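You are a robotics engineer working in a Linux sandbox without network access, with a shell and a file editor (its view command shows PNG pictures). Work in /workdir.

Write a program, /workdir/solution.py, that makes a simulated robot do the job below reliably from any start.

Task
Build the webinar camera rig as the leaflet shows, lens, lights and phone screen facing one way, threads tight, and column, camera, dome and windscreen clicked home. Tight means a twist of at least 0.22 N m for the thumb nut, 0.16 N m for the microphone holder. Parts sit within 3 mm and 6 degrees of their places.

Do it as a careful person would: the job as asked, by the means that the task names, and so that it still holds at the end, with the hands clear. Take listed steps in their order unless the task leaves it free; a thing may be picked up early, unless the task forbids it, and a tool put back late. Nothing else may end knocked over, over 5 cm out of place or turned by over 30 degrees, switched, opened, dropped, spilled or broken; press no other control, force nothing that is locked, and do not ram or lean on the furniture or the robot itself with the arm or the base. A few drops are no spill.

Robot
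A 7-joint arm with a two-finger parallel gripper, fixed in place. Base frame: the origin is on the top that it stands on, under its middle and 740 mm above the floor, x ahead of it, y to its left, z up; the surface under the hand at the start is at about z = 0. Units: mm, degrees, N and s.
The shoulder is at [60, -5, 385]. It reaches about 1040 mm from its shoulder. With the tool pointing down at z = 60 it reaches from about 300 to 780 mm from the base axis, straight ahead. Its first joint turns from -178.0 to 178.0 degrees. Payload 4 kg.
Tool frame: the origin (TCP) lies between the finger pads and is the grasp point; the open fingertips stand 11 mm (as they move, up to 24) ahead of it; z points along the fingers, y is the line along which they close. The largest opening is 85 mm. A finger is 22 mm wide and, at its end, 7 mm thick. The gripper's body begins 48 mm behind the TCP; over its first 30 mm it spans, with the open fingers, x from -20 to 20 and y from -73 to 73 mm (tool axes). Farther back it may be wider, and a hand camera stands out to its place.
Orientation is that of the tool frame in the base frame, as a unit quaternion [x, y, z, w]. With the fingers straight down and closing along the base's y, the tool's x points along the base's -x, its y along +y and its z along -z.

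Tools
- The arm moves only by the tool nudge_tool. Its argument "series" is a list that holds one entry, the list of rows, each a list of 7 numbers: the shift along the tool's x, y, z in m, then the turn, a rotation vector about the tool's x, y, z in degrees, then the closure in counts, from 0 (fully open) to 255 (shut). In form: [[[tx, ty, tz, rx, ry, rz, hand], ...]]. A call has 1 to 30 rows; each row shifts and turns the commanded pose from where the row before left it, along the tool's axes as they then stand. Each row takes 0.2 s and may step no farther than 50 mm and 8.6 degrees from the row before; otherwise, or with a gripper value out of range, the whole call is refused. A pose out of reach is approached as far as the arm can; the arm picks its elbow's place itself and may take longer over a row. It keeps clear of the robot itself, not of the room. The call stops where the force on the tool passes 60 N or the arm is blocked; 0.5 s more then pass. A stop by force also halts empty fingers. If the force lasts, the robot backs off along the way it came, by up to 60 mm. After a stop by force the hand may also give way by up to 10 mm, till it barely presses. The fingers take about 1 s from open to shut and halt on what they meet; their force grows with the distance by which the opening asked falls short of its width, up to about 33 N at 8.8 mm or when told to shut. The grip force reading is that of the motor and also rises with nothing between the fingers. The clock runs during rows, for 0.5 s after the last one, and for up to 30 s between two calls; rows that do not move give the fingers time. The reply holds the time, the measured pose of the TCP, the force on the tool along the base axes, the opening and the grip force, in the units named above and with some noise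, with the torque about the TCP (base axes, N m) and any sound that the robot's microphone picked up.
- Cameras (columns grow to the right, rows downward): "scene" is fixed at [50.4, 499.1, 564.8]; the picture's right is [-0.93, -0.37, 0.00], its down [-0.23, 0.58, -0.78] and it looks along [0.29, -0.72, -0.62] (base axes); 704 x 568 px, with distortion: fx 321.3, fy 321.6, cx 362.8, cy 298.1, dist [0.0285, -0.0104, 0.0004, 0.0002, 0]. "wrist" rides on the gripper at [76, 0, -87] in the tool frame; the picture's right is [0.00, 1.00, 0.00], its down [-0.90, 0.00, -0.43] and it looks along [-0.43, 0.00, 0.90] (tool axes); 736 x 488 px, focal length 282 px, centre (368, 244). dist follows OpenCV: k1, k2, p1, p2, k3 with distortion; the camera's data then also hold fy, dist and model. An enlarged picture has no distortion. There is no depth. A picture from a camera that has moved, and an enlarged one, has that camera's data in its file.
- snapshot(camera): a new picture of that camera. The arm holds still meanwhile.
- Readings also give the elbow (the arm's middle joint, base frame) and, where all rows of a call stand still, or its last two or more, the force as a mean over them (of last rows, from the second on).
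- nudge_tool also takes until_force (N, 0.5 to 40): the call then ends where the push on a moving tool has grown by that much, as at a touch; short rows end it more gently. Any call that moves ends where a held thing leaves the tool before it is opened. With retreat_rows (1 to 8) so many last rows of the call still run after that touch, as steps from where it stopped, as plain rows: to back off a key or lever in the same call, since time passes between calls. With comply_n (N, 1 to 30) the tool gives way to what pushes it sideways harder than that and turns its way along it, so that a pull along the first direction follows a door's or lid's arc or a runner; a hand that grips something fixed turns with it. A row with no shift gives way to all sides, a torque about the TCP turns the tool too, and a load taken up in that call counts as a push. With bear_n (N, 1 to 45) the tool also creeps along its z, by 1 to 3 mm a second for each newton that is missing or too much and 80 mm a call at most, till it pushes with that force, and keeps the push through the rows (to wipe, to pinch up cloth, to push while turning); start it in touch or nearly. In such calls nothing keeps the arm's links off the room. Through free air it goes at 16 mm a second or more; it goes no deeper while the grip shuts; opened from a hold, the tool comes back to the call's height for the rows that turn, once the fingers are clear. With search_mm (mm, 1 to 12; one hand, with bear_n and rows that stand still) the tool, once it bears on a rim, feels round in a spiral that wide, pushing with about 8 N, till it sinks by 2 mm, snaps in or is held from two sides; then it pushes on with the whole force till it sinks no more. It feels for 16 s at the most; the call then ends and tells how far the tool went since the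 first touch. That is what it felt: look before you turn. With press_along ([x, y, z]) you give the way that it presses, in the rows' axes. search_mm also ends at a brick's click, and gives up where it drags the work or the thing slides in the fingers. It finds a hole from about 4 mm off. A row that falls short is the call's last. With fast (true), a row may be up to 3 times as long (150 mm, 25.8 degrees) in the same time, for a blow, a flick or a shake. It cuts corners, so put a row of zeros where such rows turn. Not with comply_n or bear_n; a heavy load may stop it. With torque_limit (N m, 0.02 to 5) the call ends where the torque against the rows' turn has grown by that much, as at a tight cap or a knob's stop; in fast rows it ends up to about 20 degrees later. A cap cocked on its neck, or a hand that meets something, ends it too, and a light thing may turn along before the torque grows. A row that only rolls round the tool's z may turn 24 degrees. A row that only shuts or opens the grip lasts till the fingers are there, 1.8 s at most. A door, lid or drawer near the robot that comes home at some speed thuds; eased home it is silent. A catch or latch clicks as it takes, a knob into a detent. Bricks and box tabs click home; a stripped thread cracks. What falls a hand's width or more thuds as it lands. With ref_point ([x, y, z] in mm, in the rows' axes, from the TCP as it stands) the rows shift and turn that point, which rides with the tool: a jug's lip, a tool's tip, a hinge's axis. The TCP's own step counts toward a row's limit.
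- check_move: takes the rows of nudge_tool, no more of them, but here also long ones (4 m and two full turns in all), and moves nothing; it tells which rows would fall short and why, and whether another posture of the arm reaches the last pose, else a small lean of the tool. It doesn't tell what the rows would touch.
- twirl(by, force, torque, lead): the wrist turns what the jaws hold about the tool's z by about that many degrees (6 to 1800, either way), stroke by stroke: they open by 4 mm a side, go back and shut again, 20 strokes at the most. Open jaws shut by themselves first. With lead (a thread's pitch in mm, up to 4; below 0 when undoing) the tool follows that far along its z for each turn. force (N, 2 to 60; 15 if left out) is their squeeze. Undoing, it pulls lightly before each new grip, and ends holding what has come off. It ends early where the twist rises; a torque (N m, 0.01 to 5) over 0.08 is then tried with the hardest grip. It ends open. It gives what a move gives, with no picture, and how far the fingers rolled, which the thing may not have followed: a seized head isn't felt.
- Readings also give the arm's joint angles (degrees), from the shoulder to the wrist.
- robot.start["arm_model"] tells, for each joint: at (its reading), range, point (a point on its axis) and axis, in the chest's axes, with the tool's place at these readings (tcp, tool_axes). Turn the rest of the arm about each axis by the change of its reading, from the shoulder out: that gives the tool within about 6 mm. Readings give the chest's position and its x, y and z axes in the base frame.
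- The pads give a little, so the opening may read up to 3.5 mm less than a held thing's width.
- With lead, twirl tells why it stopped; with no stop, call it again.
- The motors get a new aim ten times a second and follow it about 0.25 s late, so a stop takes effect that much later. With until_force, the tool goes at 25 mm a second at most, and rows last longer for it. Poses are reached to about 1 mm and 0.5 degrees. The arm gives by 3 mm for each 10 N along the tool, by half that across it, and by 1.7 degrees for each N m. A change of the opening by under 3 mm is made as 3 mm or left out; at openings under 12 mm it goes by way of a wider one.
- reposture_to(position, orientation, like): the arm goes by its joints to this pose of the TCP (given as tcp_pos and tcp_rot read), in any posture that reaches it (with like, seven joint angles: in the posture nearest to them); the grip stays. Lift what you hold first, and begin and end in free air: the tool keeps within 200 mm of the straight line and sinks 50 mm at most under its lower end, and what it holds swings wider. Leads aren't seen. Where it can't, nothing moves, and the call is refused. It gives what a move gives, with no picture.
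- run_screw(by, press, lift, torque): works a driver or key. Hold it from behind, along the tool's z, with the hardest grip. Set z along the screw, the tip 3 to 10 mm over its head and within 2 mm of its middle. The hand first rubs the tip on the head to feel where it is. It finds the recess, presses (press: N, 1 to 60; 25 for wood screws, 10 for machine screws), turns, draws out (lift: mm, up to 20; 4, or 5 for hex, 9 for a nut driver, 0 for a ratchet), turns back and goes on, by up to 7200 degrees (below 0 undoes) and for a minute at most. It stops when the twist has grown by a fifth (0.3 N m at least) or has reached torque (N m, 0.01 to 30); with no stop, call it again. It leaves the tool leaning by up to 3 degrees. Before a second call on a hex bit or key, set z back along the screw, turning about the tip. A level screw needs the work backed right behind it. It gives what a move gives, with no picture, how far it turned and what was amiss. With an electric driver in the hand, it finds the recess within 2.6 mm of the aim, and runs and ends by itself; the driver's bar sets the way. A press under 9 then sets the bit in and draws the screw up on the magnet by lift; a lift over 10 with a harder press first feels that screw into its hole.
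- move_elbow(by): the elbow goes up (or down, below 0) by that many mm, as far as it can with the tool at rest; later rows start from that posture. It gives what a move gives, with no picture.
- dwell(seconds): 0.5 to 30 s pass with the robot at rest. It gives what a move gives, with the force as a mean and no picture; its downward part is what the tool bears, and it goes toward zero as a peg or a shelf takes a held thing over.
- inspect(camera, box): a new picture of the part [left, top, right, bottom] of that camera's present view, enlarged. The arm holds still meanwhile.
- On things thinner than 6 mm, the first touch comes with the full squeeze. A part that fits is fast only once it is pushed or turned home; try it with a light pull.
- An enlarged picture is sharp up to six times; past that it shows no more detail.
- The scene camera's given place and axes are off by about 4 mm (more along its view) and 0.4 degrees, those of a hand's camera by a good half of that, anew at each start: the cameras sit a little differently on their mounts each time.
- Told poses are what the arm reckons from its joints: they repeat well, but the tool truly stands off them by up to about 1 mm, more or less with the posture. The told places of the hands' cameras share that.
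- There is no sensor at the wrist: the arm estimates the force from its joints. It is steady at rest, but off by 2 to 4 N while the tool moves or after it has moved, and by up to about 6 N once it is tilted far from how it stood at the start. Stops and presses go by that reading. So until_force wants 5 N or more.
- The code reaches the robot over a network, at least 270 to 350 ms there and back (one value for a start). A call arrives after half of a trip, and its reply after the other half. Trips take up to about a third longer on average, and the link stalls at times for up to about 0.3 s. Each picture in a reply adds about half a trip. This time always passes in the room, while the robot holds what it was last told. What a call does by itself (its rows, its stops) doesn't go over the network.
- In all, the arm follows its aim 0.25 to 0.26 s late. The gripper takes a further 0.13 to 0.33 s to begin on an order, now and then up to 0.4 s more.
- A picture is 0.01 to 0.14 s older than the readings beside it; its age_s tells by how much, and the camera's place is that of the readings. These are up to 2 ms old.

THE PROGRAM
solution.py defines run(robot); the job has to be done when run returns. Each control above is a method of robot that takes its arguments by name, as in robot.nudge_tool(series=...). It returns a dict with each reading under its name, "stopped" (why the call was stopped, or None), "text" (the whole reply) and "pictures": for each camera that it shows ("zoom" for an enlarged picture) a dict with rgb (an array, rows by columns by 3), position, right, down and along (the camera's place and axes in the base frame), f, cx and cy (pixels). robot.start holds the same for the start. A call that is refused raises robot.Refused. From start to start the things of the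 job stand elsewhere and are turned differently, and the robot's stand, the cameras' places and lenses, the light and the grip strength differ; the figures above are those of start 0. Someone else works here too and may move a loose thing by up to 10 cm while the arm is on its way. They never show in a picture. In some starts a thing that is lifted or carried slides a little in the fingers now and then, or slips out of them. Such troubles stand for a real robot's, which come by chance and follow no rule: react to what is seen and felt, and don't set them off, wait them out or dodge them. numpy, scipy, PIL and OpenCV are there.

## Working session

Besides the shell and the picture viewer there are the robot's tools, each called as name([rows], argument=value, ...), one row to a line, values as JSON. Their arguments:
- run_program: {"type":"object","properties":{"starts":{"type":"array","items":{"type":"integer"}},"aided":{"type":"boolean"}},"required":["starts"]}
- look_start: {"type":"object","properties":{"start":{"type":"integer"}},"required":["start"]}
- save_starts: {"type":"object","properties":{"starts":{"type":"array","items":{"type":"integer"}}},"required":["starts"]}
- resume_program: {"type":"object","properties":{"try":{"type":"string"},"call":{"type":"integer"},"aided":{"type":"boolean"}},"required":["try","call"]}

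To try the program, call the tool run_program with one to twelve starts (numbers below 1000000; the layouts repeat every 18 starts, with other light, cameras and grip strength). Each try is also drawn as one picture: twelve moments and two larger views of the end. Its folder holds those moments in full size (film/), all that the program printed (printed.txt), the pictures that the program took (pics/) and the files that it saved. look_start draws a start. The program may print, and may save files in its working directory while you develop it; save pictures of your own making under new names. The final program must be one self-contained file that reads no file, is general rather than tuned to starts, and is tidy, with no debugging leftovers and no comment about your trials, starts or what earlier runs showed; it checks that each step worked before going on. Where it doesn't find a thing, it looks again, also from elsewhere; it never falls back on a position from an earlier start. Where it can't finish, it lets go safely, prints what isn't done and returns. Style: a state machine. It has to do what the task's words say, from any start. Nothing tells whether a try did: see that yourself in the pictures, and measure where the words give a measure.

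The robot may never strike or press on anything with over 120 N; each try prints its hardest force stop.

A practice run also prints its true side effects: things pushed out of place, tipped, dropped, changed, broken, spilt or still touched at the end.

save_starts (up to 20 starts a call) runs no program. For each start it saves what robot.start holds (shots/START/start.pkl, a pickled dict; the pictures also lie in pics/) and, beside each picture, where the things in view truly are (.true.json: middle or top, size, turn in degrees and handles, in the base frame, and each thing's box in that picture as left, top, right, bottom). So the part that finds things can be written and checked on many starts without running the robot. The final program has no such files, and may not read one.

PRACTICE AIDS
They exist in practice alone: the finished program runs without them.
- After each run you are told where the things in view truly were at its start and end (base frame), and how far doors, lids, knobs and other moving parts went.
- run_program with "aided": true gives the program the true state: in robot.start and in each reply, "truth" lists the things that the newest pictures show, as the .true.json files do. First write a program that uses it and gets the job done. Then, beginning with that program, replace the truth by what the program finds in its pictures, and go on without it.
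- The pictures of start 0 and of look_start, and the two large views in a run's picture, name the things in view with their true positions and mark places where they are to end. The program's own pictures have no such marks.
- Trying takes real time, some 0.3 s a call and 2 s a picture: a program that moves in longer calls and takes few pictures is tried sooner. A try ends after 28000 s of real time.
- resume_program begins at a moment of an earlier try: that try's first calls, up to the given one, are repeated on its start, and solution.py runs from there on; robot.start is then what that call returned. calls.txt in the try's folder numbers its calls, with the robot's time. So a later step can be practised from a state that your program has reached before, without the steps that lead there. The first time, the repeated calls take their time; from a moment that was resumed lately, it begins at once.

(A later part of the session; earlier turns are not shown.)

```bash
cd /workdir; cat src/n_builder.py
```

```text
# ------------------------------------------------------------ state machine

class Builder:
    """Each state is a method that does one thing, checks it and returns the next state."""

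    PATIENCE = {"setbacks": 12, "moves": 12, "clearings": 2, "aims": 6, "searches": 3, "screwings": 4, "presses": 3,
                "doubts": 2, "rightings": 3, "reviews": 3}

    def __init__(self, robot):
        self.arm = Arm(robot)
        self.bench = Bench(self.arm)
        self.rig = {"base": self.bench.base}
        self.step = self.part = self.move = self.held = self.gripped = None
        self.drift = np.eye(4)
        self.clearing = self.stuck = self.shaken = False
        self.tries = collections.Counter()

    def run(self, state):
        while state:
            try:
                state = state()
            except (Trouble, ValueError, IndexError, cv2.error) as trouble:
                print(f"{self.step.name if self.step else 'looking'}: {trouble}")
                self.stuck = isinstance(trouble, NoWay)
                state = self.recover if state != self.finish else None

    def may_try(self, what):
        self.tries[self.step, what] += 1
        return self.tries[self.step, what] <= self.PATIENCE[what]

    # ---- what is where

    def goals(self):
        """Where every part is to end, going by the parts that are built in already."""
        goals = {name: thing.pose for name, thing in self.rig.items()}
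        for step in STEPS:
            goals.setdefault(step.name, goals[step.on] @ step.place)
        return goals

    def seat(self):
        return self.goals()[self.step.name]

    def loose(self):
        return [t for t in self.bench.parts if t not in self.rig.values()]

    def planner(self, part, step):
        goals = self.goals()
        coming = [(SHAPES[s.kind], goals[s.name]) for s in STEPS[:STEPS.index(step)] if s.name not in self.rig]
        return Planner(self.arm, self.bench, part, step, goals[step.name], coming)

    def turn_of(self, part):
        """The last step that is still to come for a part of this kind."""
        return [step for step in STEPS if step.kind == part.kind and step.name not in self.rig][-1]

    def bystanders(self):
        """The loose parts that may be put out of the way."""
        return [t for t in self.loose() if t is not self.part and t.pose is not None and not t.racked
                and self.tries[self.turn_of(t), "clearings"] < self.PATIENCE["clearings"]]

    def clear(self, part):
        self.part, self.step, self.clearing = part, self.turn_of(part), True
        self.may_try("clearings")
        return self.find

    def destination(self):
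        """Where the held part is to go, turned as planned."""
        return self.drift @ self.seat() @ self.move.end_spin if self.move.final else self.move.end

    def in_hand(self):
        return self.arm.tool @ self.held

    def height(self):
        """How far the held part is over its destination."""
        return (self.in_hand() - self.destination())[2, 3]

    def carrying(self, held):
        self.held, self.arm.load = held, None if held is None else (self.part.shape, held)

    def check_grip(self):
        self.part.last_seen = apply(self.in_hand(), self.part.shape.middle)
        if self.arm.opening < self.move.empty:
            self.carrying(None)
            self.arm.entered = False
            raise Trouble("the part has slipped out")

    def see_held(self, view=None):
        """Finds out how the part sits in the fingers; after every other failure it is readier to believe in a slide."""
        arm, shape, doubtful = self.arm, self.part.shape, self.tries[self.step, "searches"] % 2
        self.check_grip()
        if self.part.kind == FOAM:
            shape = shape.squashed(self.gripped[1, :3], arm.opening)
        view = view or arm.photograph(apply(self.in_hand(), shape.box(10)))
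        evidence = self.bench.evidence([view], self.part.last_seen)[0]
        expected, lead = (self.held, SLIGHT_LEAD) if doubtful else (self.gripped, SURE_LEAD)
        T, slid, merit = fit_held(shape, view.tool @ expected, evidence, lead, self.move.askew,
                                  [(t.shape, self.drift @ t.pose) for t in self.rig.values()])
        self.carrying(inverse(view.tool) @ T)
        if slid and not doubtful:
            self.gripped = self.held
        return merit

    # ---- states: choosing and fetching

    def survey(self):
        self.bench.survey()
        return self.choose

    def choose(self):
        self.step, self.clearing = next((step for step in STEPS if step.name not in self.rig), None), False
        if self.step is None:
            return self.review
        self.part = min((t for t in self.loose() if t.kind == self.step.kind),
                        key=lambda t: np.inf if t.pose is None else np.linalg.norm(t.middle - self.seat()[:3, 3]))
        for other in self.bystanders():
            if self.planner(other, self.turn_of(other)).will_be_in_the_way():
                return self.clear(other)
        return self.find

    def find(self):
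        part, bench = self.part, self.bench
        if self.shaken:
            self.shaken = False
            bench.follow_base(self.rig.values())
        if part.pose is None:
            bench.look_for(part)
        if part.pose is not None and not part.views and not part.racked:
            bench.examine(part)
        if part.pose is None:
            raise Trouble("the part isn't to be seen")
        part.searches = 0
        return self.plan

    def plan(self):
        if not self.may_try("moves"):
            return self.finish
        self.bench.follow_leaflet()
        planner, self.drift = self.planner(self.part, self.step), np.eye(4)
        self.move = planner.clear_away() if self.clearing else planner.onward()
        if self.move is None and not self.clearing and (other := planner.hindrance(self.bystanders())):
            return self.clear(other)
        self.move = self.move or planner.haul()
        if self.move is None and self.clearing:
            return self.choose
        if self.move is None:
            self.part.doubt()
            raise Trouble("there is no way to take the part")
        return self.reach

    def reach(self):
        arm, part, move = self.arm, self.part, self.move
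        grasp = move.start_spin @ move.grasp
        tool = part.pose @ grasp
        part.shun(move)  # until it has worked
        arm.grip(move.width + 2 * move.slack)
        if not arm.travel(tool @ BACK, self.bench.room(), [tool, moved(tool, LIFT * Z)]):
            raise NoWay("no clear way to the part")
        if not self.bench.confirm(part, arm.photograph(part.frame(8))):
            part.doubt()
            raise Trouble("the part has moved")
        tool = part.pose @ grasp
        arm.enter(tool)
        if np.linalg.norm(arm.tool[:3, 3] - tool[:3, 3]) > 2.5:
            part.doubt()
            raise Trouble("the hand met something on its way in")
        return self.take

    def take(self):
        arm, part, move = self.arm, self.part, self.move
        arm.grip(0)
        part.doubt()
        if not (move.empty if move.askew or part.kind == FOAM else 0.7 * move.width - 2) < arm.opening < move.width + 4:
            raise Trouble(f"the fingers closed to {arm.opening:.1f} mm")
        move.start = part.pose @ move.start_spin
        held = inverse(arm.tool) @ move.start
        self.gripped = held if move.askew else squeezed(held, move.grasp)
        self.carrying(self.gripped)
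        part.pose, part.clicked, part.tight = None, False, False
        for what in ("aims", "searches", "presses"):
            del self.tries[self.step, what]
        return self.lift

    def lift(self):
        """Draws the part straight up, and farther if it has slid down in the fingers meanwhile."""
        arm, move = self.arm, self.move
        over_seat = np.linalg.norm((move.start - self.seat())[:2, 3]) < 10
        for _ in range(3):
            rise = max(LIFT, over_seat * (self.step.depth + HOVER)) - (self.in_hand() - move.start)[2, 3]
            if rise < 3.5:
                break
            lifted = moved(arm.tool, min(rise, 60) * Z)
            arm.straight(lifted, mm=5, until_force=14)
            if lifted[2, 3] - arm.tool[2, 3] > 5:
                self.part.pose = self.in_hand()
                self.carrying(None)
                raise Trouble("the part is stuck")
            self.see_held()
        self.part.shun(move, -1)
        return self.carry

    def bring(self, goal, rise):
        """Takes the held part to some height over a pose, if there is a way."""
        tool = goal @ inverse(self.held)
        return self.arm.travel(moved(tool, (rise + 6) * Z), self.bench.room(), [tool, tool @ BACK])

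    def carry(self):
        """Goes to the planned place, with the part turned as planned or in any other way that is as good."""
        move, planner = self.move, self.planner(self.part, self.step)
        clear = self.step.rest + 3 if move.final else 1
        poses = moved(self.destination(), clear * Z) @ spins(self.part.kind)
        unplanned = 1.5 * (np.arange(len(poses)) > 0)
        for T in itertools.islice(planner.placings(self.held, poses, move.end_slack, unplanned), 4):
            T = moved(T, -clear * Z)
            if self.bring(T, self.step.depth + HOVER if move.final else REST_RISE):
                move.end, move.end_spin = T, pose(self.seat()[:3, :3].T @ T[:3, :3])
                return self.align if move.final else self.put_down
        raise Trouble("no clear way with the part")

    def set_down(self):
        """Goes to some free place with a part that can't get where it was meant to."""
        move = self.move
        self.part.shun(move)
        self.see_held()
        move.final, move.end_slack = False, 5
        for move.end in itertools.islice(self.planner(self.part, self.step).set_downs(self.held, move.end_slack), 8):
            if self.bring(move.end, REST_RISE):
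                return self.put_down
        raise NoWay("no place to put the part down")

    def swerves(self, tool):
        """Whether a pose is too far from the tool's to go there without planning the way."""
        return np.linalg.norm((tool - self.arm.tool)[:2, 3]) > 12 or turn_between(tool, self.arm.tool) > 10

    def put_down(self):
        arm = self.arm
        self.see_held()
        tool = self.move.end @ inverse(self.held)
        if self.swerves(tool) and self.may_try("aims"):
            return self.carry
        arm.settle(moved(tool, REST_RISE * Z), 0.5, 1)
        arm.straight(moved(tool, -3 * Z), mm=2, until_force=5)
        self.check_grip()
        arm.ease_off()
        return self.let_go

    # ---- states: building in

    def align(self):
        arm, step = self.arm, self.step
        for _ in range(3):
            site = apply(self.seat(), CORNERS * (28, 28, 8) + Z * min(step.depth, 20))
            view = arm.photograph(np.vstack([site, apply(self.in_hand(), self.part.shape.box(4))]), tiles=2)
            if self.see_held(view) < UNCLEAR and self.may_try("doubts"):
                raise Trouble("it isn't clear how the part sits in the fingers")
            self.drift = self.bench.track(self.rig.values(), view, site.mean(0), (self.part.shape, self.in_hand()))
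            target = moved(self.destination(), (step.depth + 3) * Z)
            if self.swerves(target @ inverse(self.held)):
                return self.carry if self.may_try("aims") else self.set_down
            near = np.linalg.norm((target - self.in_hand())[:2, 3]) < 1 and turn_between(target, self.in_hand()) < 1.5
            arm.settle(target @ inverse(self.held))
            if near:
                break
        return self.slip_on if step.kind == FOAM else self.insert

    def slip_on(self):
        """Stands squeezed foam on its seat and lets go at once, so that its hole springs round and it drops on."""
        arm = self.arm
        arm.straight(moved(self.destination() @ inverse(self.held), (self.step.depth - 8) * Z), mm=2, until_force=5)
        arm.bear(PLAIN_PUSH)
        self.check_grip()
        self.let_go()
        return self.press

    def work_in(self):
        """Pushes a part that has caught on its way in; if it won't sink, feels round for the hole and squares it."""
        arm, home, before = self.arm, self.step.rest + 2.5, np.inf
        while home < self.height() < before - 1:
            before = self.height()
            arm.bear(PLAIN_PUSH)
        if self.height() > home:
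            arm.bear(PLAIN_PUSH, search_mm=3.5)
            arm.straight(pose(self.destination()[:3, :3], self.in_hand()[:3, 3]) @ inverse(self.held), until_force=10)
        self.see_held()

    def insert(self):
        arm, step = self.arm, self.step
        arm.sounds.clear()
        arm.straight(moved(self.destination() @ inverse(self.held), -3 * Z), mm=2.5, until_force=7)
        if self.height() > step.rest + 2.5:
            self.work_in()
        self.check_grip()
        aside, height, lean = misfit(self.part.shape, self.destination(), self.in_hand())
        if height < min(step.rest + 4.5, step.depth - 1.5) and aside < 6 and lean < 9:
            return self.push_home
        arm.straight(moved(arm.tool, max(step.depth + HOVER - height, HOVER) * Z), mm=5, until_force=15)
        if not self.may_try("searches"):
            self.shaken = True
            raise Trouble("the part doesn't go in")
        return self.align

    def push_home(self):
        arm = self.arm
        if self.step.click and "snap" not in arm.sounds:
            arm.bear(self.step.click, rows=15)
        self.part.clicked = "snap" in arm.sounds
        arm.ease_off()
        return self.let_go

    def let_go(self):
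        arm, part = self.arm, self.part
        part.pose, part.offered = self.in_hand(), self.move.final
        self.carrying(None)
        arm.grip(self.move.width + 2 * self.move.end_slack)
        arm.leave()
        return self.check if self.move.final else self.choose if self.clearing else self.find

    def check(self):
        """Looks how the part sits, and at what is still to be done to it."""
        part, step = self.part, self.step
        seat = nearest_spin(part.kind, self.seat(), part.pose)
        if not self.bench.look_at_seat(part, seat, step.depth):
            part.doubt()
            raise Trouble("the part isn't on its seat")
        aside, height, lean = misfit(part.shape, seat, part.pose)
        entered = aside < 2.5 and lean < 5 and height < max(step.rest + 5, step.depth - 4)
        if part.kind == FOAM and height > 5:
            entered = aside < 5 and lean < 14 and height < step.depth + 1
        if entered and step.twist and (not part.tight or height > 2.2) and self.may_try("screwings"):
            return self.screw
        proud = height > 2.5
        if entered and not step.twist and (proud or (step.click and not part.clicked)) and self.may_try("presses"):
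            return self.press
        crooked = sway(part.shape, seat, part.pose) > 2 and not step.click
        if not entered or proud or (crooked and self.may_try("rightings")):
            part.offered = False
            raise Trouble(f"the part sits {aside:.1f} mm aside, {height:.1f} mm high and {lean:.1f} degrees askew")
        self.bench.settle(part, seat)
        part.pose = part.pose @ inverse(seat) @ self.seat()
        self.rig[step.name] = part
        return self.choose

    def from_above(self, point, opening):
        """Brings the fingers, pointing down, over a point."""
        arm, room = self.arm, self.bench.room()
        arm.grip(opening)
        for tool in downward_tools(arm, self.bench.room(self.part), point):
            if arm.travel(tool @ BACK, room, [tool]):
                return tool
        raise NoWay("no clear way from above")

    def screw(self):
        arm, part, pinch = self.arm, self.part, HANDLING[self.part.kind][2][0]
        reach_down = min(pinch.size[2] - 1.5, 24)
        point = apply(part.pose, part.shape.middle * Z) * (1, 1, 0) + Z * (
            part.pose[2, 3] + part.shape.high[2] - reach_down + fingertip(pinch.width))
        tool = self.from_above(point, pinch.width + 10)
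        arm.enter(tool)
        arm.settle(tool)
        for _ in range(4):
            stop = arm.twirl(1.4 * self.step.twist)
            if stop:
                break
        part.tight = "twist" in stop
        arm.grip(pinch.width + 10)
        arm.leave()
        return self.check

    def press(self):
        arm, part = self.arm, self.part
        tool = self.from_above(apply(part.pose, part.shape.high * Z) + fingertip(0) * Z, 0)
        arm.sounds.clear()
        arm.enter(moved(tool, -3 * Z))
        if "snap" not in arm.sounds:
            arm.bear((self.step.click or PLAIN_PUSH) + 4 * self.tries[self.step, "presses"], rows=20)
        part.clicked = "snap" in arm.sounds or self.tries[self.step, "presses"] > 1
        sunk = np.clip(tool[2, 3] - arm.tool[2, 3], 0, (part.pose - self.seat())[2, 3])
        part.pose = moved(part.pose, -sunk * Z)
        arm.leave()
        return self.check

    # ---- states: when something goes wrong, and the end

    def recover(self):
        arm = self.arm
        if not self.may_try("setbacks"):
            return self.finish
        if arm.wary and self.step:
            self.shaken = True
            self.bench.follow_leaflet()
        if self.held is not None:
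            arm.pause()
            self.check_grip()
        elif arm.entered:
            arm.grip(max(arm.opening, self.move.width) + 2 * self.move.slack)
            arm.leave()
        if self.step is None:
            return self.review if len(self.rig) > 1 else self.survey
        if self.stuck:
            arm.withdraw(self.bench.room())
        return self.set_down if self.held is not None else self.check if self.part.offered else self.find

    def review(self):
        """Looks over the finished rig; a part that seems to have shifted since is checked again."""
        stray = self.may_try("reviews") and self.bench.stray([self.rig[step.name] for step in STEPS])
        if not stray:
            return self.finish
        self.step = next(step for step in STEPS if self.rig[step.name] is stray)
        self.part, stray.offered = self.rig.pop(self.step.name), True
        return self.check

    def finish(self):
        arm, missing = self.arm, [step.name for step in STEPS if step.name not in self.rig]
        print("Not done: " + ", ".join(missing) if missing else "The rig is built.")
        if self.held is not None:
            arm.straight(moved(arm.tool, -arm.tool[2, 3] * Z), mm=5, until_force=5)
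            self.carrying(None)
            arm.grip(self.move.width + 2 * self.move.slack)
        if arm.entered:
            arm.leave()
        if self.bench.base.pose is not None:
            arm.withdraw(self.bench.room())


def run(robot):
    builder = Builder(robot)
    builder.run(builder.survey)
```

```bash
cd /workdir; cat src/k_bench.py
```

```text
# ------------------------------------------------------- what is known so far

KIT = ["crossbar", "phone", "diffuser", "diffuser", "washer", "holder", "nut", "windscreen", "dome", "cradle",
       "camera", "light", "light", "column", "microphone"]
# Stretches of the desk in the board's frame: middle, half size, and the distance and number of looks they take.
ZONES = {"left": ((-290, 0), (200, 220), 480, 3), "middle": ((0, 0), (170, 220), 430, 2),
         "right": ((280, 0), (190, 220), 460, 3)}
USUAL_SIDE = {"phone": "right", "diffuser": "right", "light": "right", "cradle": "right"}
LEAFLET_PLACE = shift(0, 215)
UNSEEN = [(Shape(Box(940, 440, (0, 100), "any"), gap=30, skin_gap=30), np.eye(4)),
          (Shape(Box(70, 12, (0, 145), "any")), HOMES["phone"][0]),
          (Shape(Box(560, (0, 30), (0, 300), "any"), gap=20, skin_gap=20),
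           LEAFLET_PLACE @ shift(0, -15) @ LEAFLET_LEAN)]
LEAFLET_AND_RIM = Shape(Box(444, (0, 2), (-10, 318), "paper"), gap=100, skin_gap=100)
ARM_PIECE = Shape(Box(100, 100, (-50, 50), "robot"), gap=50, skin_gap=50)
AT_HOME = 0.3  # the least score of a part in the rack
GLIMPSED, SEEN = 0.37, 0.47  # the least agreement of a fit from afar and from near
OVER_ALL_PARTS = 170


class Thing:
    def __init__(self, kind):
        self.kind, self.pose, self.views, self.shunned = kind, None, [], collections.Counter()
        self.last_seen, self.searches, self.dead_ends = None, 0, []
        self.racked = self.offered = self.clicked = self.tight = False

    @property
    def shape(self):
        return SHAPES[self.kind]

    @property
    def middle(self):
        return apply(self.pose, self.shape.middle)

    def frame(self, margin):
        return apply(self.pose, self.shape.box(margin))

    def doubt(self):
        """Has it looked at afresh before it is taken."""
        self.views, self.racked, self.offered = [], False, False

    def lose(self):
        self.pose, self.last_seen = None, self.middle

    def shun(self, move, times=1):
        """Makes a way of taking it less likely next time."""
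        self.shunned[move.index] += 5 * times


class Bench:
    """Where the board and all things stand, and the ways of finding that out."""

    def __init__(self, arm):
        self.arm, self.board, self.cast = arm, None, None
        self.base, self.leaflet = Thing("base"), Thing("leaflet")
        self.parts = [Thing(kind) for kind in KIT]

    def standing(self, *but):
        things = [t for t in (self.base, self.leaflet, *self.parts) if t.pose is not None and t not in but]
        return [(RACK, self.board)] + [(t.shape, t.pose) for t in things]

    def room(self, *but):
        return Room(self.board, self.standing(*but))

    def relief(self, thing, level):
        """The relief of all else that reaches down to some height."""
        others = self.standing(self.leaflet, thing)
        return Relief(self.board, [(shape, T) for shape, T in others if apply(T, shape.box())[:, 2].min() < level])

    def evidence(self, views, point):
        return [Evidence(v, mat_grey(v, self.board, self.cast), np.linalg.norm(v.eye - point)) for v in views]

    def go_and_look(self, room, points, distance, earlier=(), tiles=1):
        """A picture of the points from a side that is unlike the earlier ones."""
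        floor = OVER_ALL_PARTS if any(t.pose is None for t in self.parts) else 0
        for farther, steepest in ((1, 50), (1.3, 65), (1.7, 65)):
            tools = choose_vantage(self.arm, room, points, farther * distance, [v.eye for v in earlier], steepest)
            for tool in itertools.islice(tools, 5):
                if self.arm.travel(tool, room, floor=floor):
                    return self.arm.photograph(points, tiles)
        raise NoWay("no place to look from")

    def look_over(self, zone, room):
        middle, half, distance, count = ZONES[zone]
        points, views = apply(self.board, np.r_[middle, 25] + CORNERS * np.r_[half, 25] * (0.88, 0.88, 1)), []
        for _ in range(count):
            views.append(self.go_and_look(room, points, distance, views, tiles=2))
        return views

    def scene(self):
        return straightened(self.arm.call("snapshot", camera="scene")["pictures"]["scene"])

    def place_board(self):
        """Finds the board roughly, from where the hand is and if need be from around there."""
        arm, pictures, start = self.arm, self.arm.robot.start["pictures"], self.arm.tool
        views = [straightened(pictures["scene"]), View(pictures["wrist"], start, arm.opening, arm.mount)]
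        for swivel in (25, -25, None):
            self.board, merit = find_board(views)
            if merit > 1.2:
                return
            if swivel:
                arm.straight(turn(Z, swivel) @ moved(start, 60 * Z))
                views = [self.scene(), arm.photograph()]
        raise Trouble("the board isn't to be seen")

    def survey(self):
        self.place_board()
        arm, unseen = self.arm, Room(self.board, [(shape, self.board @ T) for shape, T in UNSEEN])
        order = sorted(ZONES, key=lambda z: ZONES[z][0][0], reverse=apply(inverse(self.board), arm.tool[:3, 3])[0] > 0)
        seen, wide = {}, []
        for zone in order:
            seen[zone] = self.look_over(zone, unseen)
            wide.append(self.scene())
            if zone == "middle":
                backdrop = apply(self.board @ LEAFLET_PLACE, CORNERS * (330, 90, 120) + (0, 50, 120))
                wide.append(self.go_and_look(unseen, backdrop, 480))
        self.take_stock(seen, wide)
        if any(t.pose is None for t in self.parts):
            self.look_everywhere()

    def take_stock(self, seen, wide):
        views = sum(seen.values(), [])
        self.arm.mount.set(rough_mount(views))
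        self.board = calibrate(views, find_board(views[::2], self.board)[0], LANDMARKS)
        greys = np.array([mat_grey(v, self.board, None) for v in views])
        self.cast = np.median(greys - greys.mean(1, keepdims=True), 0)
        self.base.pose = self.board @ BASE_ON_BOARD
        place = self.board @ LEAFLET_PLACE
        rough = find_leaflet(self.evidence(wide, place[:3, 3]), place, 150)[0]
        prior = leeway([15, 15, 4], [2, 2, 5])
        self.leaflet.pose = refine(self.leaflet.shape, rough, views + wide, (12, 8, 5, 3), prior)
        self.identify({side: seen[side] + seen["middle"] for side in ("left", "right")})

    def follow_leaflet(self):
        shape, before = self.leaflet.shape, self.leaflet.pose
        evidence, joints = self.evidence([self.scene()], self.leaflet.middle), self.arm.kin.forward(self.arm.q)[1]
        for point in np.linspace(joints[[0, 1, 3, 5]], joints[[1, 3, 5, 6]], 8).reshape(-1, 3):
            evidence[0].explain(ARM_PIECE, shift(*point))
        T, merit = find_leaflet(evidence, before @ inverse(LEAFLET_LEAN), 105)
        far = np.linalg.norm(apply(T, shape.box()) - self.leaflet.frame(0), axis=1).max() > 25
        if far and merit > max(0.8, scores(shape, before[None], evidence, 6)[0] + 0.25):
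            self.leaflet.pose = T

    def identify(self, seen):
        """Looks for every missing part in the views of the board's sides, on its usual side first."""
        evidence = {side: self.evidence(seen[side], apply(self.board, (*ZONES[side][0], 20))) for side in seen}
        for usual, thing, side in itertools.product((True, False), self.parts, seen):
            if thing.pose is None and usual == (USUAL_SIDE.get(thing.kind, "left") == side):
                xs = np.sign(ZONES[side][0][0]) * np.arange(-20, 520, 6)
                spots = apply(self.board, list(itertools.product(xs, range(-220, 240, 6), [0])))
                if thing.last_seen is not None and thing.searches % 2:
                    spots = spots[np.linalg.norm((spots - thing.last_seen)[:, :2], axis=1) > 30]
                self.seek(thing, evidence[side], spots)

    def explain(self, evidence, *but):
        known = [(MAT, self.board), (STAND, np.eye(4)), (LEAFLET_AND_RIM, self.leaflet.pose), *self.standing(*but)]
        for e in evidence:
            e.forget()
            for shape, T in known:
                flat = shape in (MAT, self.base.shape) or (shape is SHAPES["crossbar"] and T[2, 3] > 100)
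                e.explain(shape, T, filled=not flat)

    def seek(self, thing, evidence, spots):
        """Looks for a part where the kit keeps it, then on all the spots."""
        self.explain(evidence, thing)
        shape, taken = thing.shape, [t.middle for t in (self.base, *self.parts) if t.pose is not None]
        homes = [T for T in self.board @ np.reshape(HOMES.get(thing.kind, []), (-1, 4, 4))
                 if np.linalg.norm(apply(T, shape.middle) - taken, axis=1).min() > 15]
        if thing.kind in RACKED and homes:
            merits = scores(shape, np.array(homes), evidence, 1.5)
            if merits.max() > AT_HOME:
                thing.pose, thing.racked = homes[merits.argmax()], True
                return
        behind = apply(inverse(self.leaflet.pose @ inverse(LEAFLET_LEAN)), spots)
        spots = spots[(np.abs(behind[:, 0]) > 210) | (behind[:, 1] < 0)]
        spots = spots[STAND.body.distance(spots * (1, 1, 0) + Z) > 5]
        levels = [40] + [400] * any(t.pose is not None and t.pose[2, 3] > 100 for t in self.parts)
        T, merit = max((search(thing.kind, evidence, self.relief(thing, level), spots, homes, self.standing(thing))
                        for level in levels), key=lambda found: found[1])
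        for e in evidence:
            e.forget()
        if merit > GLIMPSED:
            thing.pose = T

    def examine(self, thing):
        """Looks at a loose part from two or three sides and fits it afresh; it counts as lost if it isn't there."""
        room, guess, frame, views = self.room(), thing.pose, thing.frame(22), []
        relief, middle, others = self.relief(thing, max(thing.middle[2], 40)), thing.middle, self.standing(thing)
        spots = middle + np.array(list(itertools.product(range(-20, 21, 4), range(-20, 21, 4), [0])))
        try:
            while len(views) < 3:
                views.append(self.go_and_look(room, frame, 190 + thing.shape.radius, views))
                if len(views) > 1:
                    evidence = self.evidence(views, middle)
                    self.explain(evidence, thing)
                    T, merit = search(thing.kind, evidence, relief, spots, [guess], others)
                    sure = merit > SEEN + 0.08 and right_way_round(thing.kind, T, evidence, others)[1]
                    if sure or merit < GLIMPSED:
                        break
            if merit > SEEN:
                thing.pose, thing.views = T, views
        finally:
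            if not thing.views:
                thing.lose()

    def confirm(self, thing, view):
        """Whether a new view shows the part where it was; its pose gains from that view."""
        others = self.standing(thing)
        T = refine(thing.shape, thing.pose, [view], (3, 2, 1), leeway(1.5, 3), blockers=others)
        merit = agreement(thing.shape, T, [view], others)
        if merit < GLIMPSED or np.linalg.norm(apply(T, thing.shape.middle) - thing.middle) > 4:
            return False
        thing.views = thing.views[-2:] + [view]
        prior = leeway([1, 1, 0.25], [0.4, 0.4, 0.8]) if thing.racked else leeway(1, 2)
        thing.pose = refine(thing.shape, T, thing.views, (1.5, 1, 0.7), prior, thing.pose, others)
        return True

    @staticmethod
    def track(things, view, point, *blockers):
        """The small shift with which a view shows things that hang together round a point."""
        group, prior = Group([(t.shape, t.pose) for t in things], point, 60), leeway([1, 1, 0.3], [0.1, 0.1, 0.4])
        return refine(group, np.eye(4), [view], (2.5, 1.5, 1, 0.7), prior, blockers=blockers)

    def follow_base(self, rig):
        """Looks whether the base has been pushed, and with it the rig that stands on it."""
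        base, views, others = self.base, [], self.standing(self.base)
        for _ in range(2):
            views.append(self.go_and_look(self.room(), base.frame(25), 420, views, tiles=2))
        evidence, prior = self.evidence(views, base.middle), leeway([3, 3, 0.2], [0.1, 0.1, 2])
        offsets = range(-40, 41, 5)
        poses = np.array([base.pose @ shift(x, y) for x in offsets for y in offsets])
        poses = (poses[:, None] @ turn(Z, np.arange(-12, 13, 2))).reshape(-1, 4, 4)
        starts = distinct(base.shape, poses, scores(base.shape, poses, evidence, 4), 8, 6)
        stayed = refine(base.shape, base.pose, views, (2.5, 1.5, 1, 0.7), prior, blockers=others)
        T, merit = best_fit(base.shape, stayed, starts, views, prior, SLIGHT_LEAD, others)
        if merit > SEEN + 0.1 and np.linalg.norm(apply(T, base.shape.box()) - base.frame(0), axis=1).max() > 3.5:
            push = T @ inverse(base.pose)
            for thing in rig:
                thing.pose = push @ thing.pose

    def look_at_seat(self, thing, seat, depth):
        """Fits a part that should be on its seat, or stuck on the way there; tells whether it is to be seen there."""
        shape, others, prior, foot = thing.shape, self.standing(thing), leeway([1.5, 1.5, 3], 3), np.zeros(3)
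        views = [self.arm.photograph(thing.frame(12), tiles=2)]
        starts = [thing.pose] + [moved(seat, h * Z) for h in np.arange(4, depth + 3, 4)]
        if shape.radius > 60:
            starts += [seat @ turn(axis, degrees) for axis in (X, Y) for degrees in (3.5, -3.5)]
        for _ in range(2):
            views.append(self.go_and_look(self.room(), thing.frame(14), 170 + shape.radius, views, tiles=2))
            seated = refine(shape, seat, views, (2.5, 1.5, 1, 0.7), prior, blockers=others, pivot=foot)
            T, merit = best_fit(shape, seated, starts, views, prior, SLIGHT_LEAD, others, foot)
            if merit > SEEN:
                thing.pose = right_way_round(thing.kind, T, self.evidence(views, T[:3, 3]), others)[0]
                thing.views = views
                return True
        return False

    def settle(self, thing, seat):
        """Fits a seated part once more, now that its height is known."""
        prior, others = leeway([0.7, 0.7, 0.15], [0.5, 0.5, 2]), self.standing(thing)
        thing.pose = refine(thing.shape, thing.pose, thing.views, (1, 0.7), prior, seat, others, np.zeros(3))
        thing.doubt()

    def stray(self, things):
        """The first of the rig's parts that a look at it from three sides doesn't show where it was put."""
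        points, views = apply(self.base.pose, CORNERS * (150, 70, 100) + 115 * Z), []
        for _ in range(3):
            views.append(self.go_and_look(self.room(), points, 420, views, tiles=4))
        for thing in things:
            others = self.standing(thing)
            T = refine(thing.shape, thing.pose, views, (3, 2, 1, 0.7), leeway(1.5, 3), blockers=others)
            found = matches(thing.shape, T, views, others)
            if len(found) > 150 and found.mean() < GLIMPSED:
                return thing

    def look_everywhere(self):
        room = self.room()
        seen = {zone: self.look_over(zone, room) for zone in ZONES}
        self.identify({side: seen[side] + seen["middle"] for side in ("left", "right")})

    def look_for(self, thing):
        """Looks for a missing part round the place where it was last known, then all over the board."""
        thing.searches += 1
        self.follow_leaflet()
        if thing.last_seen is not None and thing.searches % 3:
            room, near, views = self.room(), np.r_[thing.last_seen[:2], 20], []
            for _ in range(3):
                views.append(self.go_and_look(room, near + CORNERS * (120, 120, 20), 380, views, tiles=2))
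            spots = near + np.array(list(itertools.product(range(-135, 136, 5), range(-135, 136, 5), [0])))
            self.seek(thing, self.evidence(views, near), spots)
        if thing.pose is None:
            self.look_everywhere()
```

View /workdir/runs/058_start125/film.png

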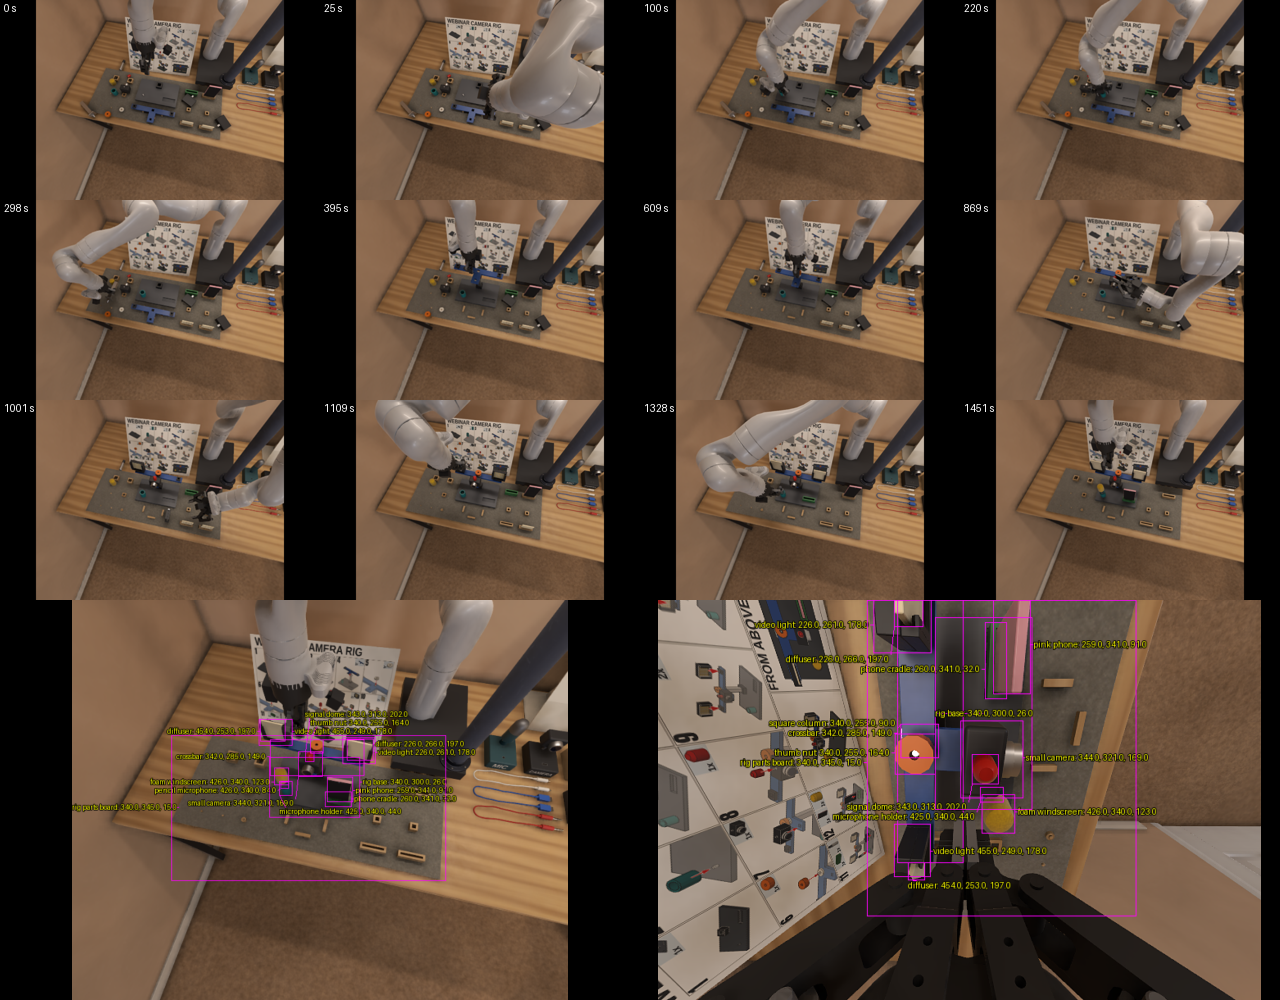

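```bash
cd /workdir; sed -n 1,260p runs/058_start125/calls.txt | cut -c1-110 | awk '{printf "%s | ", $0; if (NR%2==0) print ""}' | head -140
```

```text
1 5.4 s nudge_tool | 2 5.8 s inspect | 
3 6.4 s inspect | 4 9.8 s nudge_tool | 
5 10.2 s inspect | 6 10.7 s inspect | 
7 15.0 s nudge_tool | 8 15.4 s inspect | 
9 16.0 s inspect | 10 16.6 s snapshot | 
11 19.4 s nudge_tool | 12 19.8 s inspect | 
13 20.4 s inspect | 14 23.2 s nudge_tool | 
15 23.6 s inspect | 16 24.1 s inspect | 
17 24.7 s snapshot | 18 28.4 s nudge_tool | 
19 28.8 s inspect | 20 32.3 s nudge_tool | 
21 32.7 s inspect | 22 33.3 s inspect | 
23 35.9 s nudge_tool | 24 36.2 s inspect | 
25 36.8 s inspect | 26 40.8 s nudge_tool | 
27 41.2 s inspect | 28 41.8 s inspect | 
29 42.4 s snapshot | 30 75.4 s nudge_tool | 
31 75.8 s inspect | 32 78.5 s nudge_tool | 
33 78.9 s inspect | 34 80.3 s snapshot | 
35 85.1 s nudge_tool | 36 88.0 s nudge_tool | 
37 88.4 s inspect | 38 89.9 s nudge_tool | 
39 91.7 s nudge_tool | 40 93.3 s nudge_tool | 
41 95.6 s nudge_tool | 42 96.1 s inspect | 
43 99.8 s nudge_tool | 44 100.2 s inspect | 
45 100.8 s inspect | 46 102.3 s nudge_tool | 
47 103.5 s nudge_tool | 48 104.6 s nudge_tool | 
49 106.8 s nudge_tool | 50 108.3 s nudge_tool | 
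51 110.0 s nudge_tool | 52 110.4 s inspect | 
53 110.9 s inspect | 54 113.4 s nudge_tool | 
55 113.8 s inspect | 56 114.4 s inspect | 
57 116.7 s nudge_tool | 58 120.0 s nudge_tool | 
59 121.3 s nudge_tool | 60 123.2 s nudge_tool | 
61 124.3 s nudge_tool | 62 125.4 s nudge_tool | 
63 126.5 s nudge_tool | 64 194.2 s twirl | 
65 219.8 s twirl | 66 221.2 s nudge_tool | 
67 222.9 s nudge_tool | 68 223.3 s inspect | 
69 223.8 s inspect | 70 226.2 s nudge_tool | 
71 226.6 s inspect | 72 227.1 s inspect | 
73 233.5 s nudge_tool | 74 233.8 s inspect | 
75 236.5 s nudge_tool | 76 236.9 s inspect | 
77 239.2 s snapshot | 78 246.8 s nudge_tool | 
79 252.7 s nudge_tool | 80 253.1 s inspect | 
81 254.7 s nudge_tool | 82 256.5 s nudge_tool | 
83 258.2 s nudge_tool | 84 260.3 s nudge_tool | 
85 260.9 s inspect | 86 265.5 s nudge_tool | 
87 265.9 s inspect | 88 268.1 s nudge_tool | 
89 269.3 s nudge_tool | 90 271.7 s nudge_tool | 
91 273.2 s nudge_tool | 92 275.0 s nudge_tool | 
93 276.9 s nudge_tool | 94 277.3 s inspect | 
95 280.4 s nudge_tool | 96 280.8 s inspect | 
97 283.0 s snapshot | 98 287.1 s nudge_tool | 
99 290.5 s nudge_tool | 100 290.9 s inspect | 
101 292.5 s nudge_tool | 102 294.2 s nudge_tool | 
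103 295.9 s nudge_tool | 104 298.1 s nudge_tool | 
105 298.5 s inspect | 106 302.8 s nudge_tool | 
107 303.1 s inspect | 108 304.7 s nudge_tool | 
109 305.8 s nudge_tool | 110 306.9 s nudge_tool | 
111 309.5 s nudge_tool | 112 310.5 s nudge_tool | 
113 312.2 s nudge_tool | 114 313.8 s nudge_tool | 
115 316.8 s nudge_tool | 116 317.2 s inspect | 
117 320.0 s nudge_tool | 118 320.4 s inspect | 
119 322.5 s snapshot | 120 324.3 s nudge_tool | 
121 329.1 s nudge_tool | 122 329.4 s inspect | 
123 331.1 s nudge_tool | 124 332.9 s nudge_tool | 
125 334.7 s nudge_tool | 126 337.0 s nudge_tool | 
127 337.4 s inspect | 128 342.8 s nudge_tool | 
129 343.3 s inspect | 130 343.8 s inspect | 
131 345.4 s nudge_tool | 132 346.5 s nudge_tool | 
133 347.6 s nudge_tool | 134 347.9 s inspect | 
135 348.5 s inspect | 136 350.1 s nudge_tool | 
137 351.1 s nudge_tool | 138 352.2 s nudge_tool | 
139 356.1 s nudge_tool | 140 359.9 s nudge_tool | 
141 361.0 s nudge_tool | 142 362.9 s nudge_tool | 
143 364.6 s nudge_tool | 144 365.0 s inspect | 
145 365.6 s inspect | 146 368.3 s nudge_tool | 
147 368.7 s inspect | 148 369.3 s inspect | 
149 374.3 s snapshot | 150 377.2 s nudge_tool | 
151 379.6 s nudge_tool | 152 380.0 s inspect | 
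153 381.5 s nudge_tool | 154 383.4 s nudge_tool | 
155 385.7 s nudge_tool | 156 387.9 s nudge_tool | 
157 388.4 s inspect | 158 392.0 s nudge_tool | 
159 392.4 s inspect | 160 393.0 s inspect | 
161 394.8 s nudge_tool | 162 395.9 s nudge_tool | 
163 397.0 s nudge_tool | 164 397.4 s inspect | 
165 398.0 s inspect | 166 399.8 s nudge_tool | 
167 400.9 s nudge_tool | 168 402.0 s nudge_tool | 
169 402.4 s inspect | 170 403.0 s inspect | 
171 404.7 s nudge_tool | 172 405.8 s nudge_tool | 
173 406.9 s nudge_tool | 174 410.6 s nudge_tool | 
175 413.1 s nudge_tool | 176 413.5 s inspect | 
177 415.3 s nudge_tool | 178 417.7 s nudge_tool | 
179 419.4 s nudge_tool | 180 419.7 s inspect | 
181 420.4 s inspect | 182 423.7 s nudge_tool | 
183 424.1 s inspect | 184 424.7 s inspect | 
185 430.6 s snapshot | 186 435.1 s nudge_tool | 
187 438.2 s nudge_tool | 188 438.8 s inspect | 
189 440.3 s nudge_tool | 190 442.2 s nudge_tool | 
191 444.4 s nudge_tool | 192 446.6 s nudge_tool | 
193 446.9 s inspect | 194 454.5 s nudge_tool | 
195 455.8 s nudge_tool | 196 456.2 s inspect | 
197 456.9 s inspect | 198 458.8 s nudge_tool | 
199 459.8 s nudge_tool | 200 460.9 s nudge_tool | 
201 464.1 s nudge_tool | 202 465.6 s nudge_tool | 
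203 467.3 s nudge_tool | 204 467.7 s inspect | 
205 468.2 s inspect | 206 470.6 s nudge_tool | 
207 471.0 s inspect | 208 471.5 s inspect | 
209 478.4 s nudge_tool | 210 478.8 s inspect | 
211 481.5 s nudge_tool | 212 482.0 s inspect | 
213 483.2 s snapshot | 214 493.3 s nudge_tool | 
215 496.1 s nudge_tool | 216 496.4 s inspect | 
217 497.9 s nudge_tool | 218 499.6 s nudge_tool | 
219 501.1 s nudge_tool | 220 503.1 s nudge_tool | 
221 503.5 s inspect | 222 507.9 s nudge_tool | 
223 508.3 s inspect | 224 508.8 s inspect | 
225 510.5 s nudge_tool | 226 511.5 s nudge_tool | 
227 512.6 s nudge_tool | 228 513.0 s inspect | 
229 513.6 s inspect | 230 515.1 s nudge_tool | 
231 516.2 s nudge_tool | 232 517.4 s nudge_tool | 
233 517.8 s inspect | 234 518.4 s inspect | 
235 519.8 s nudge_tool | 236 521.0 s nudge_tool | 
237 522.1 s nudge_tool | 238 524.5 s nudge_tool | 
239 526.0 s nudge_tool | 240 527.7 s nudge_tool | 
241 528.1 s inspect | 242 528.6 s inspect | 
243 531.0 s nudge_tool | 244 531.4 s inspect | 
245 531.9 s inspect | 246 534.0 s nudge_tool | 
247 537.0 s nudge_tool | 248 538.3 s nudge_tool | 
249 540.0 s nudge_tool | 250 541.1 s nudge_tool | 
251 542.2 s nudge_tool | 252 543.3 s nudge_tool | 
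253 608.5 s twirl | 254 670.6 s twirl | 
255 741.8 s twirl | 256 743.2 s nudge_tool | 
257 744.9 s nudge_tool | 258 745.3 s inspect | 
259 745.9 s inspect | 260 748.3 s nudge_tool | 
```

```bash
cd /workdir; ls runs/058_start125/pics | sed -n 1,8p; ls runs/058_start125/pics | wc -l; ls runs/058_start125/pics | grep png | awk -F_ '{print $1"_"$2}' | tr '\n' ' ' | cut -c1-2500; echo; cat runs/058_start125/pics/$(ls runs/058_start125/pics | grep json | sed -n 60p); grep -n "class View" -A55 src/*.py | cut -d- -f3- | head -90; grep -n "def sway" -A12 src/*.py | cut -d- -f3-; grep -n "def photograph" -A32 src/i_motion.py
```

```text
000_scene.json
000_scene.png
000_wrist.json
000_wrist.png
003_zoom.json
003_zoom.png
004_zoom.json
004_zoom.png
490
000_scene.png 000_wrist.png 003_zoom.png 004_zoom.png 006_zoom.png 007_zoom.png 010_zoom.png 011_zoom.png 013_scene.png 015_zoom.png 016_zoom.png 019_zoom.png 020_zoom.png 021_scene.png 023_zoom.png 026_zoom.png 027_zoom.png 029_zoom.png 030_zoom.png 033_zoom.png 034_zoom.png 035_scene.png 038_zoom.png 040_zoom.png 041_scene.png 045_zoom.png 051_zoom.png 054_zoom.png 055_zoom.png 063_zoom.png 064_zoom.png 067_zoom.png 068_zoom.png 084_zoom.png 085_zoom.png 087_zoom.png 088_zoom.png 091_zoom.png 093_zoom.png 094_scene.png 098_zoom.png 103_zoom.png 105_zoom.png 113_zoom.png 115_zoom.png 116_scene.png 119_zoom.png 125_zoom.png 127_zoom.png 137_zoom.png 139_zoom.png 140_scene.png 143_zoom.png 148_zoom.png 151_zoom.png 152_zoom.png 156_zoom.png 157_zoom.png 167_zoom.png 168_zoom.png 170_zoom.png 171_zoom.png 172_scene.png 175_zoom.png 180_zoom.png 182_zoom.png 183_zoom.png 188_zoom.png 189_zoom.png 193_zoom.png 194_zoom.png 200_zoom.png 205_zoom.png 206_zoom.png 208_zoom.png 209_zoom.png 210_scene.png 213_zoom.png 218_zoom.png 222_zoom.png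 223_zoom.png 230_zoom.png 231_zoom.png 233_zoom.png 234_zoom.png 237_zoom.png 239_zoom.png 240_scene.png 243_zoom.png 248_zoom.png 250_zoom.png 251_zoom.png 256_zoom.png 257_zoom.png 261_zoom.png 262_zoom.png 269_zoom.png 270_zoom.png 272_zoom.png 273_zoom.png 290_zoom.png 291_zoom.png 293_zoom.png 294_zoom.png 296_zoom.png 298_zoom.png 299_scene.png 302_zoom.png 307_zoom.png 310_zoom.png 311_zoom.png 315_zoom.png 316_zoom.png 326_zoom.png 327_zoom.png 329_zoom.png 330_zoom.png 332_zoom.png 334_zoom.png 335_scene.png 338_zoom.png 343_zoom.png 345_zoom.png 346_zoom.png 356_zoom.png 357_zoom.png 359_zoom.png 360_zoom.png 362_zoom.png 364_zoom.png 365_scene.png 368_zoom.png 373_zoom.png 375_zoom.png 377_zoom.png 378_zoom.png 385_zoom.png 386_zoom.png 388_zoom.png 389_zoom.png 392_zoom.png 394_zoom.png 395_scene.png 398_zoom.png 403_zoom.png 406_zoom.png 412_zoom.png 415_zoom.png 416_scene.png 419_zoom.png 424_zoom.png 427_zoom.png 428_zoom.png 436_zoom.png 439_zoom.png 440_zoom.png 442_zoom.png 443_zoom.png 444_scene.png 447_zoom.png 452_zoom.png 455_zoom.png 456_zoom.png 460_zoom.png 461_zoom.png 468_zoom.png 469_zoom.png 471_zoom.png 472_zoom.png 473_scene.png 476_zoom.png 481_zoom.png 483_zoom.png 484_zoom.png 488_zoom.png 489_zoom.png 497_zoom.png 498_zoom.png 500_zoom.png 501_zoom.png 503_zoom.png 505_zoom.png 506_scene.png 509_zoom.png 514_zoom.png 516_zoom.png 517_zoom.png 523_zoom.png 527_zoom.png 528_zoom.png 530_zoom.p

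{"position": [504.5, 253.5, 129.5], "right": [-0.0024, -1.0, -0.0017], "down": [-0.3271, -0.0008, 0.945], "along": [-0.945, 0.0029, -0.3271], "f": 764.7, "cx": 366.6, "cy": -65.1, "age_s": 0.095}src/e_views.py:15:class View:
    def __init__(self, picture, tool, opening, mount):
        axes = np.column_stack([picture["right"], picture["down"], picture["along"]])
        self.told = pose(Rotation.from_matrix(axes).as_matrix(), picture["position"])
        self.tool, self.opening, self.mount = tool, opening, mount
        if tool is not None:
            self.tool = pose(self.told[:3, :3] @ EYE[:3, :3].T, tool[:3, 3])
            self.told = self.tool @ EYE
        self.f, self.centre = picture["f"], np.array([picture["cx"], picture["cy"]]) - 0.5
        self.rgb = np.ascontiguousarray(picture["rgb"], np.uint8)
        self.size = np.array(self.rgb.shape[1::-1])
        self.cache, self.known_crests = {}, {}

    @property
    def camera(self):
        return self.told @ self.mount.fix

    @property
    def eye(self):
        return self.camera[:3, 3]

    def project(self, points):
        camera = self.camera
        local = (points - camera[:3, 3]) @ camera[:3, :3]
        depth = np.maximum(local[..., 2], 1e-3)
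        return local[..., :2] * (self.f / depth)[..., None] + self.centre, depth

    def rays(self, pixels):
        flat = (pixels - self.centre) / self.f
        return np.concatenate([flat, np.ones_like(flat[..., :1])], -1) @ self.camera[:3, :3].T

    def on_plane(self, pixels, height):
        rays = self.rays(pixels)
        return self.eye + rays * ((height - self.eye[2]) / np.minimum(rays[..., 2:], -1e-3))

    def in_frame(self, pixels, border=3):
        return np.all((pixels > border) & (pixels < self.size - 1 - border), -1)

    def shows(self, points, blockers=(), finger_margin=1.5):
        """Which points lie in the picture, with neither the fingers nor a blocker in front."""
        seen = self.in_frame(self.project(points)[0])
        hand = [] if self.tool is None else [(fingers(round(self.opening)), self.tool, finger_margin)]
        eye = self.eye
        for shape, T, grow in hand + [(*b, -0.3) for b in blockers]:
            middle = apply(T, shape.middle)
            share = np.clip((middle - eye) @ (points - eye).T / np.sum(np.square(points - eye), 1), 0, 1)
            miss = np.linalg.norm(eye + share[:, None] * (points - eye) - middle, axis=1)
            index = np.flatnonzero(seen & (miss < shape.radius + 2))
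            if len(index):
                back = inverse(T)
                seen[index] = ~shape.hides(apply(back, points[index]), apply(back, eye), grow)
        return seen

    def free(self):
        """A mask of the pixels that the hand doesn't cover."""
src/l_grasps.py:130:def sway(shape, seat, T):
    """By how many mm its lean on a seat moves a part's middle, or its turn there its ends."""
    local = seat[:3, :3].T @ T[:3, :3]
    return max(shape.middle[2] * np.linalg.norm(local[:2, 2]), 0 if shape.round else shape.high[0] * abs(local[1, 0]))


def squeezed(held, grasp):
    """The pose in the hand after the pads have turned and pushed the part square to them."""
    centre = apply(held, grasp[:3, 3])
    held = turned_about(held, centre, swing(held[:3, :3] @ grasp[:3, 1], Y))
    return moved(held, -centre[1] * Y)


296:    def photograph(self, points=None, tiles=1):
297-        """A picture; if points are given an enlarged one of these, joined from up to so many tiles."""
298-        if points is None:
299-            return View(self.call("snapshot", camera="wrist")["pictures"]["wrist"], self.tool, self.opening, self.mount)
300-        whole = self.view_from(self.tool)
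301-        pixels = np.clip(whole.project(points)[0], 0, whole.size)
302-        low, high = pixels.min(0), pixels.max(0)
303-        grids = [np.array(g) for g in itertools.product((1, 2, 3), repeat=2) if g[0] * g[1] <= tiles]
304-        zooms = [min(6.0, *(whole.size * (0.92 * g + 0.08) / np.maximum(high - low, 1))) for g in grids]
305-        best = int(np.argmax([zoom - 0.05 * g.prod() for zoom, g in zip(zooms, grids)]))
306-        grid, size = grids[best], np.minimum(np.ceil(whole.size / zooms[best]), whole.size)
307-        extent = np.minimum(size * (0.92 * grid + 0.08), whole.size)
308-        corner = np.clip((low + high - extent) / 2, 0, whole.size - extent)
309-        pictures = []
310-        for cell in itertools.product(*map(range, grid)):
311-            at = np.floor(corner + (extent - size) * cell / np.maximum(grid - 1, 1))
312-            reply = self.call("inspect", camera="wrist", box=[int(v) for v in (*at, *(at + size))])
313-            pictures.append(reply["pictures"]["zoom"])
314-        return View(joined(pictures), self.tool, self.opening, self.mount)
315-
316-
317-def thinned(path, mm, degrees):
318-    """The path after its first pose, in rows that are as long as is allowed."""
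319-    steps = np.maximum(np.linalg.norm(np.diff(path[:, :3, 3], axis=0), axis=1) / mm,
320-                       turn_between(path[1:], path[:-1]) / degrees)
321-    way = np.r_[0, np.cumsum(steps + 1e-6)]
322-    rows = []
323-    for mark in np.linspace(0, way[-1], int(way[-1]) + 2)[1:]:
324-        k = min(np.searchsorted(way, mark), len(way) - 1)
325-        rows.append(blend(path[k - 1], path[k], [(mark - way[k - 1]) / (way[k] - way[k - 1])])[0])
326-    return rows
327-
328-
```

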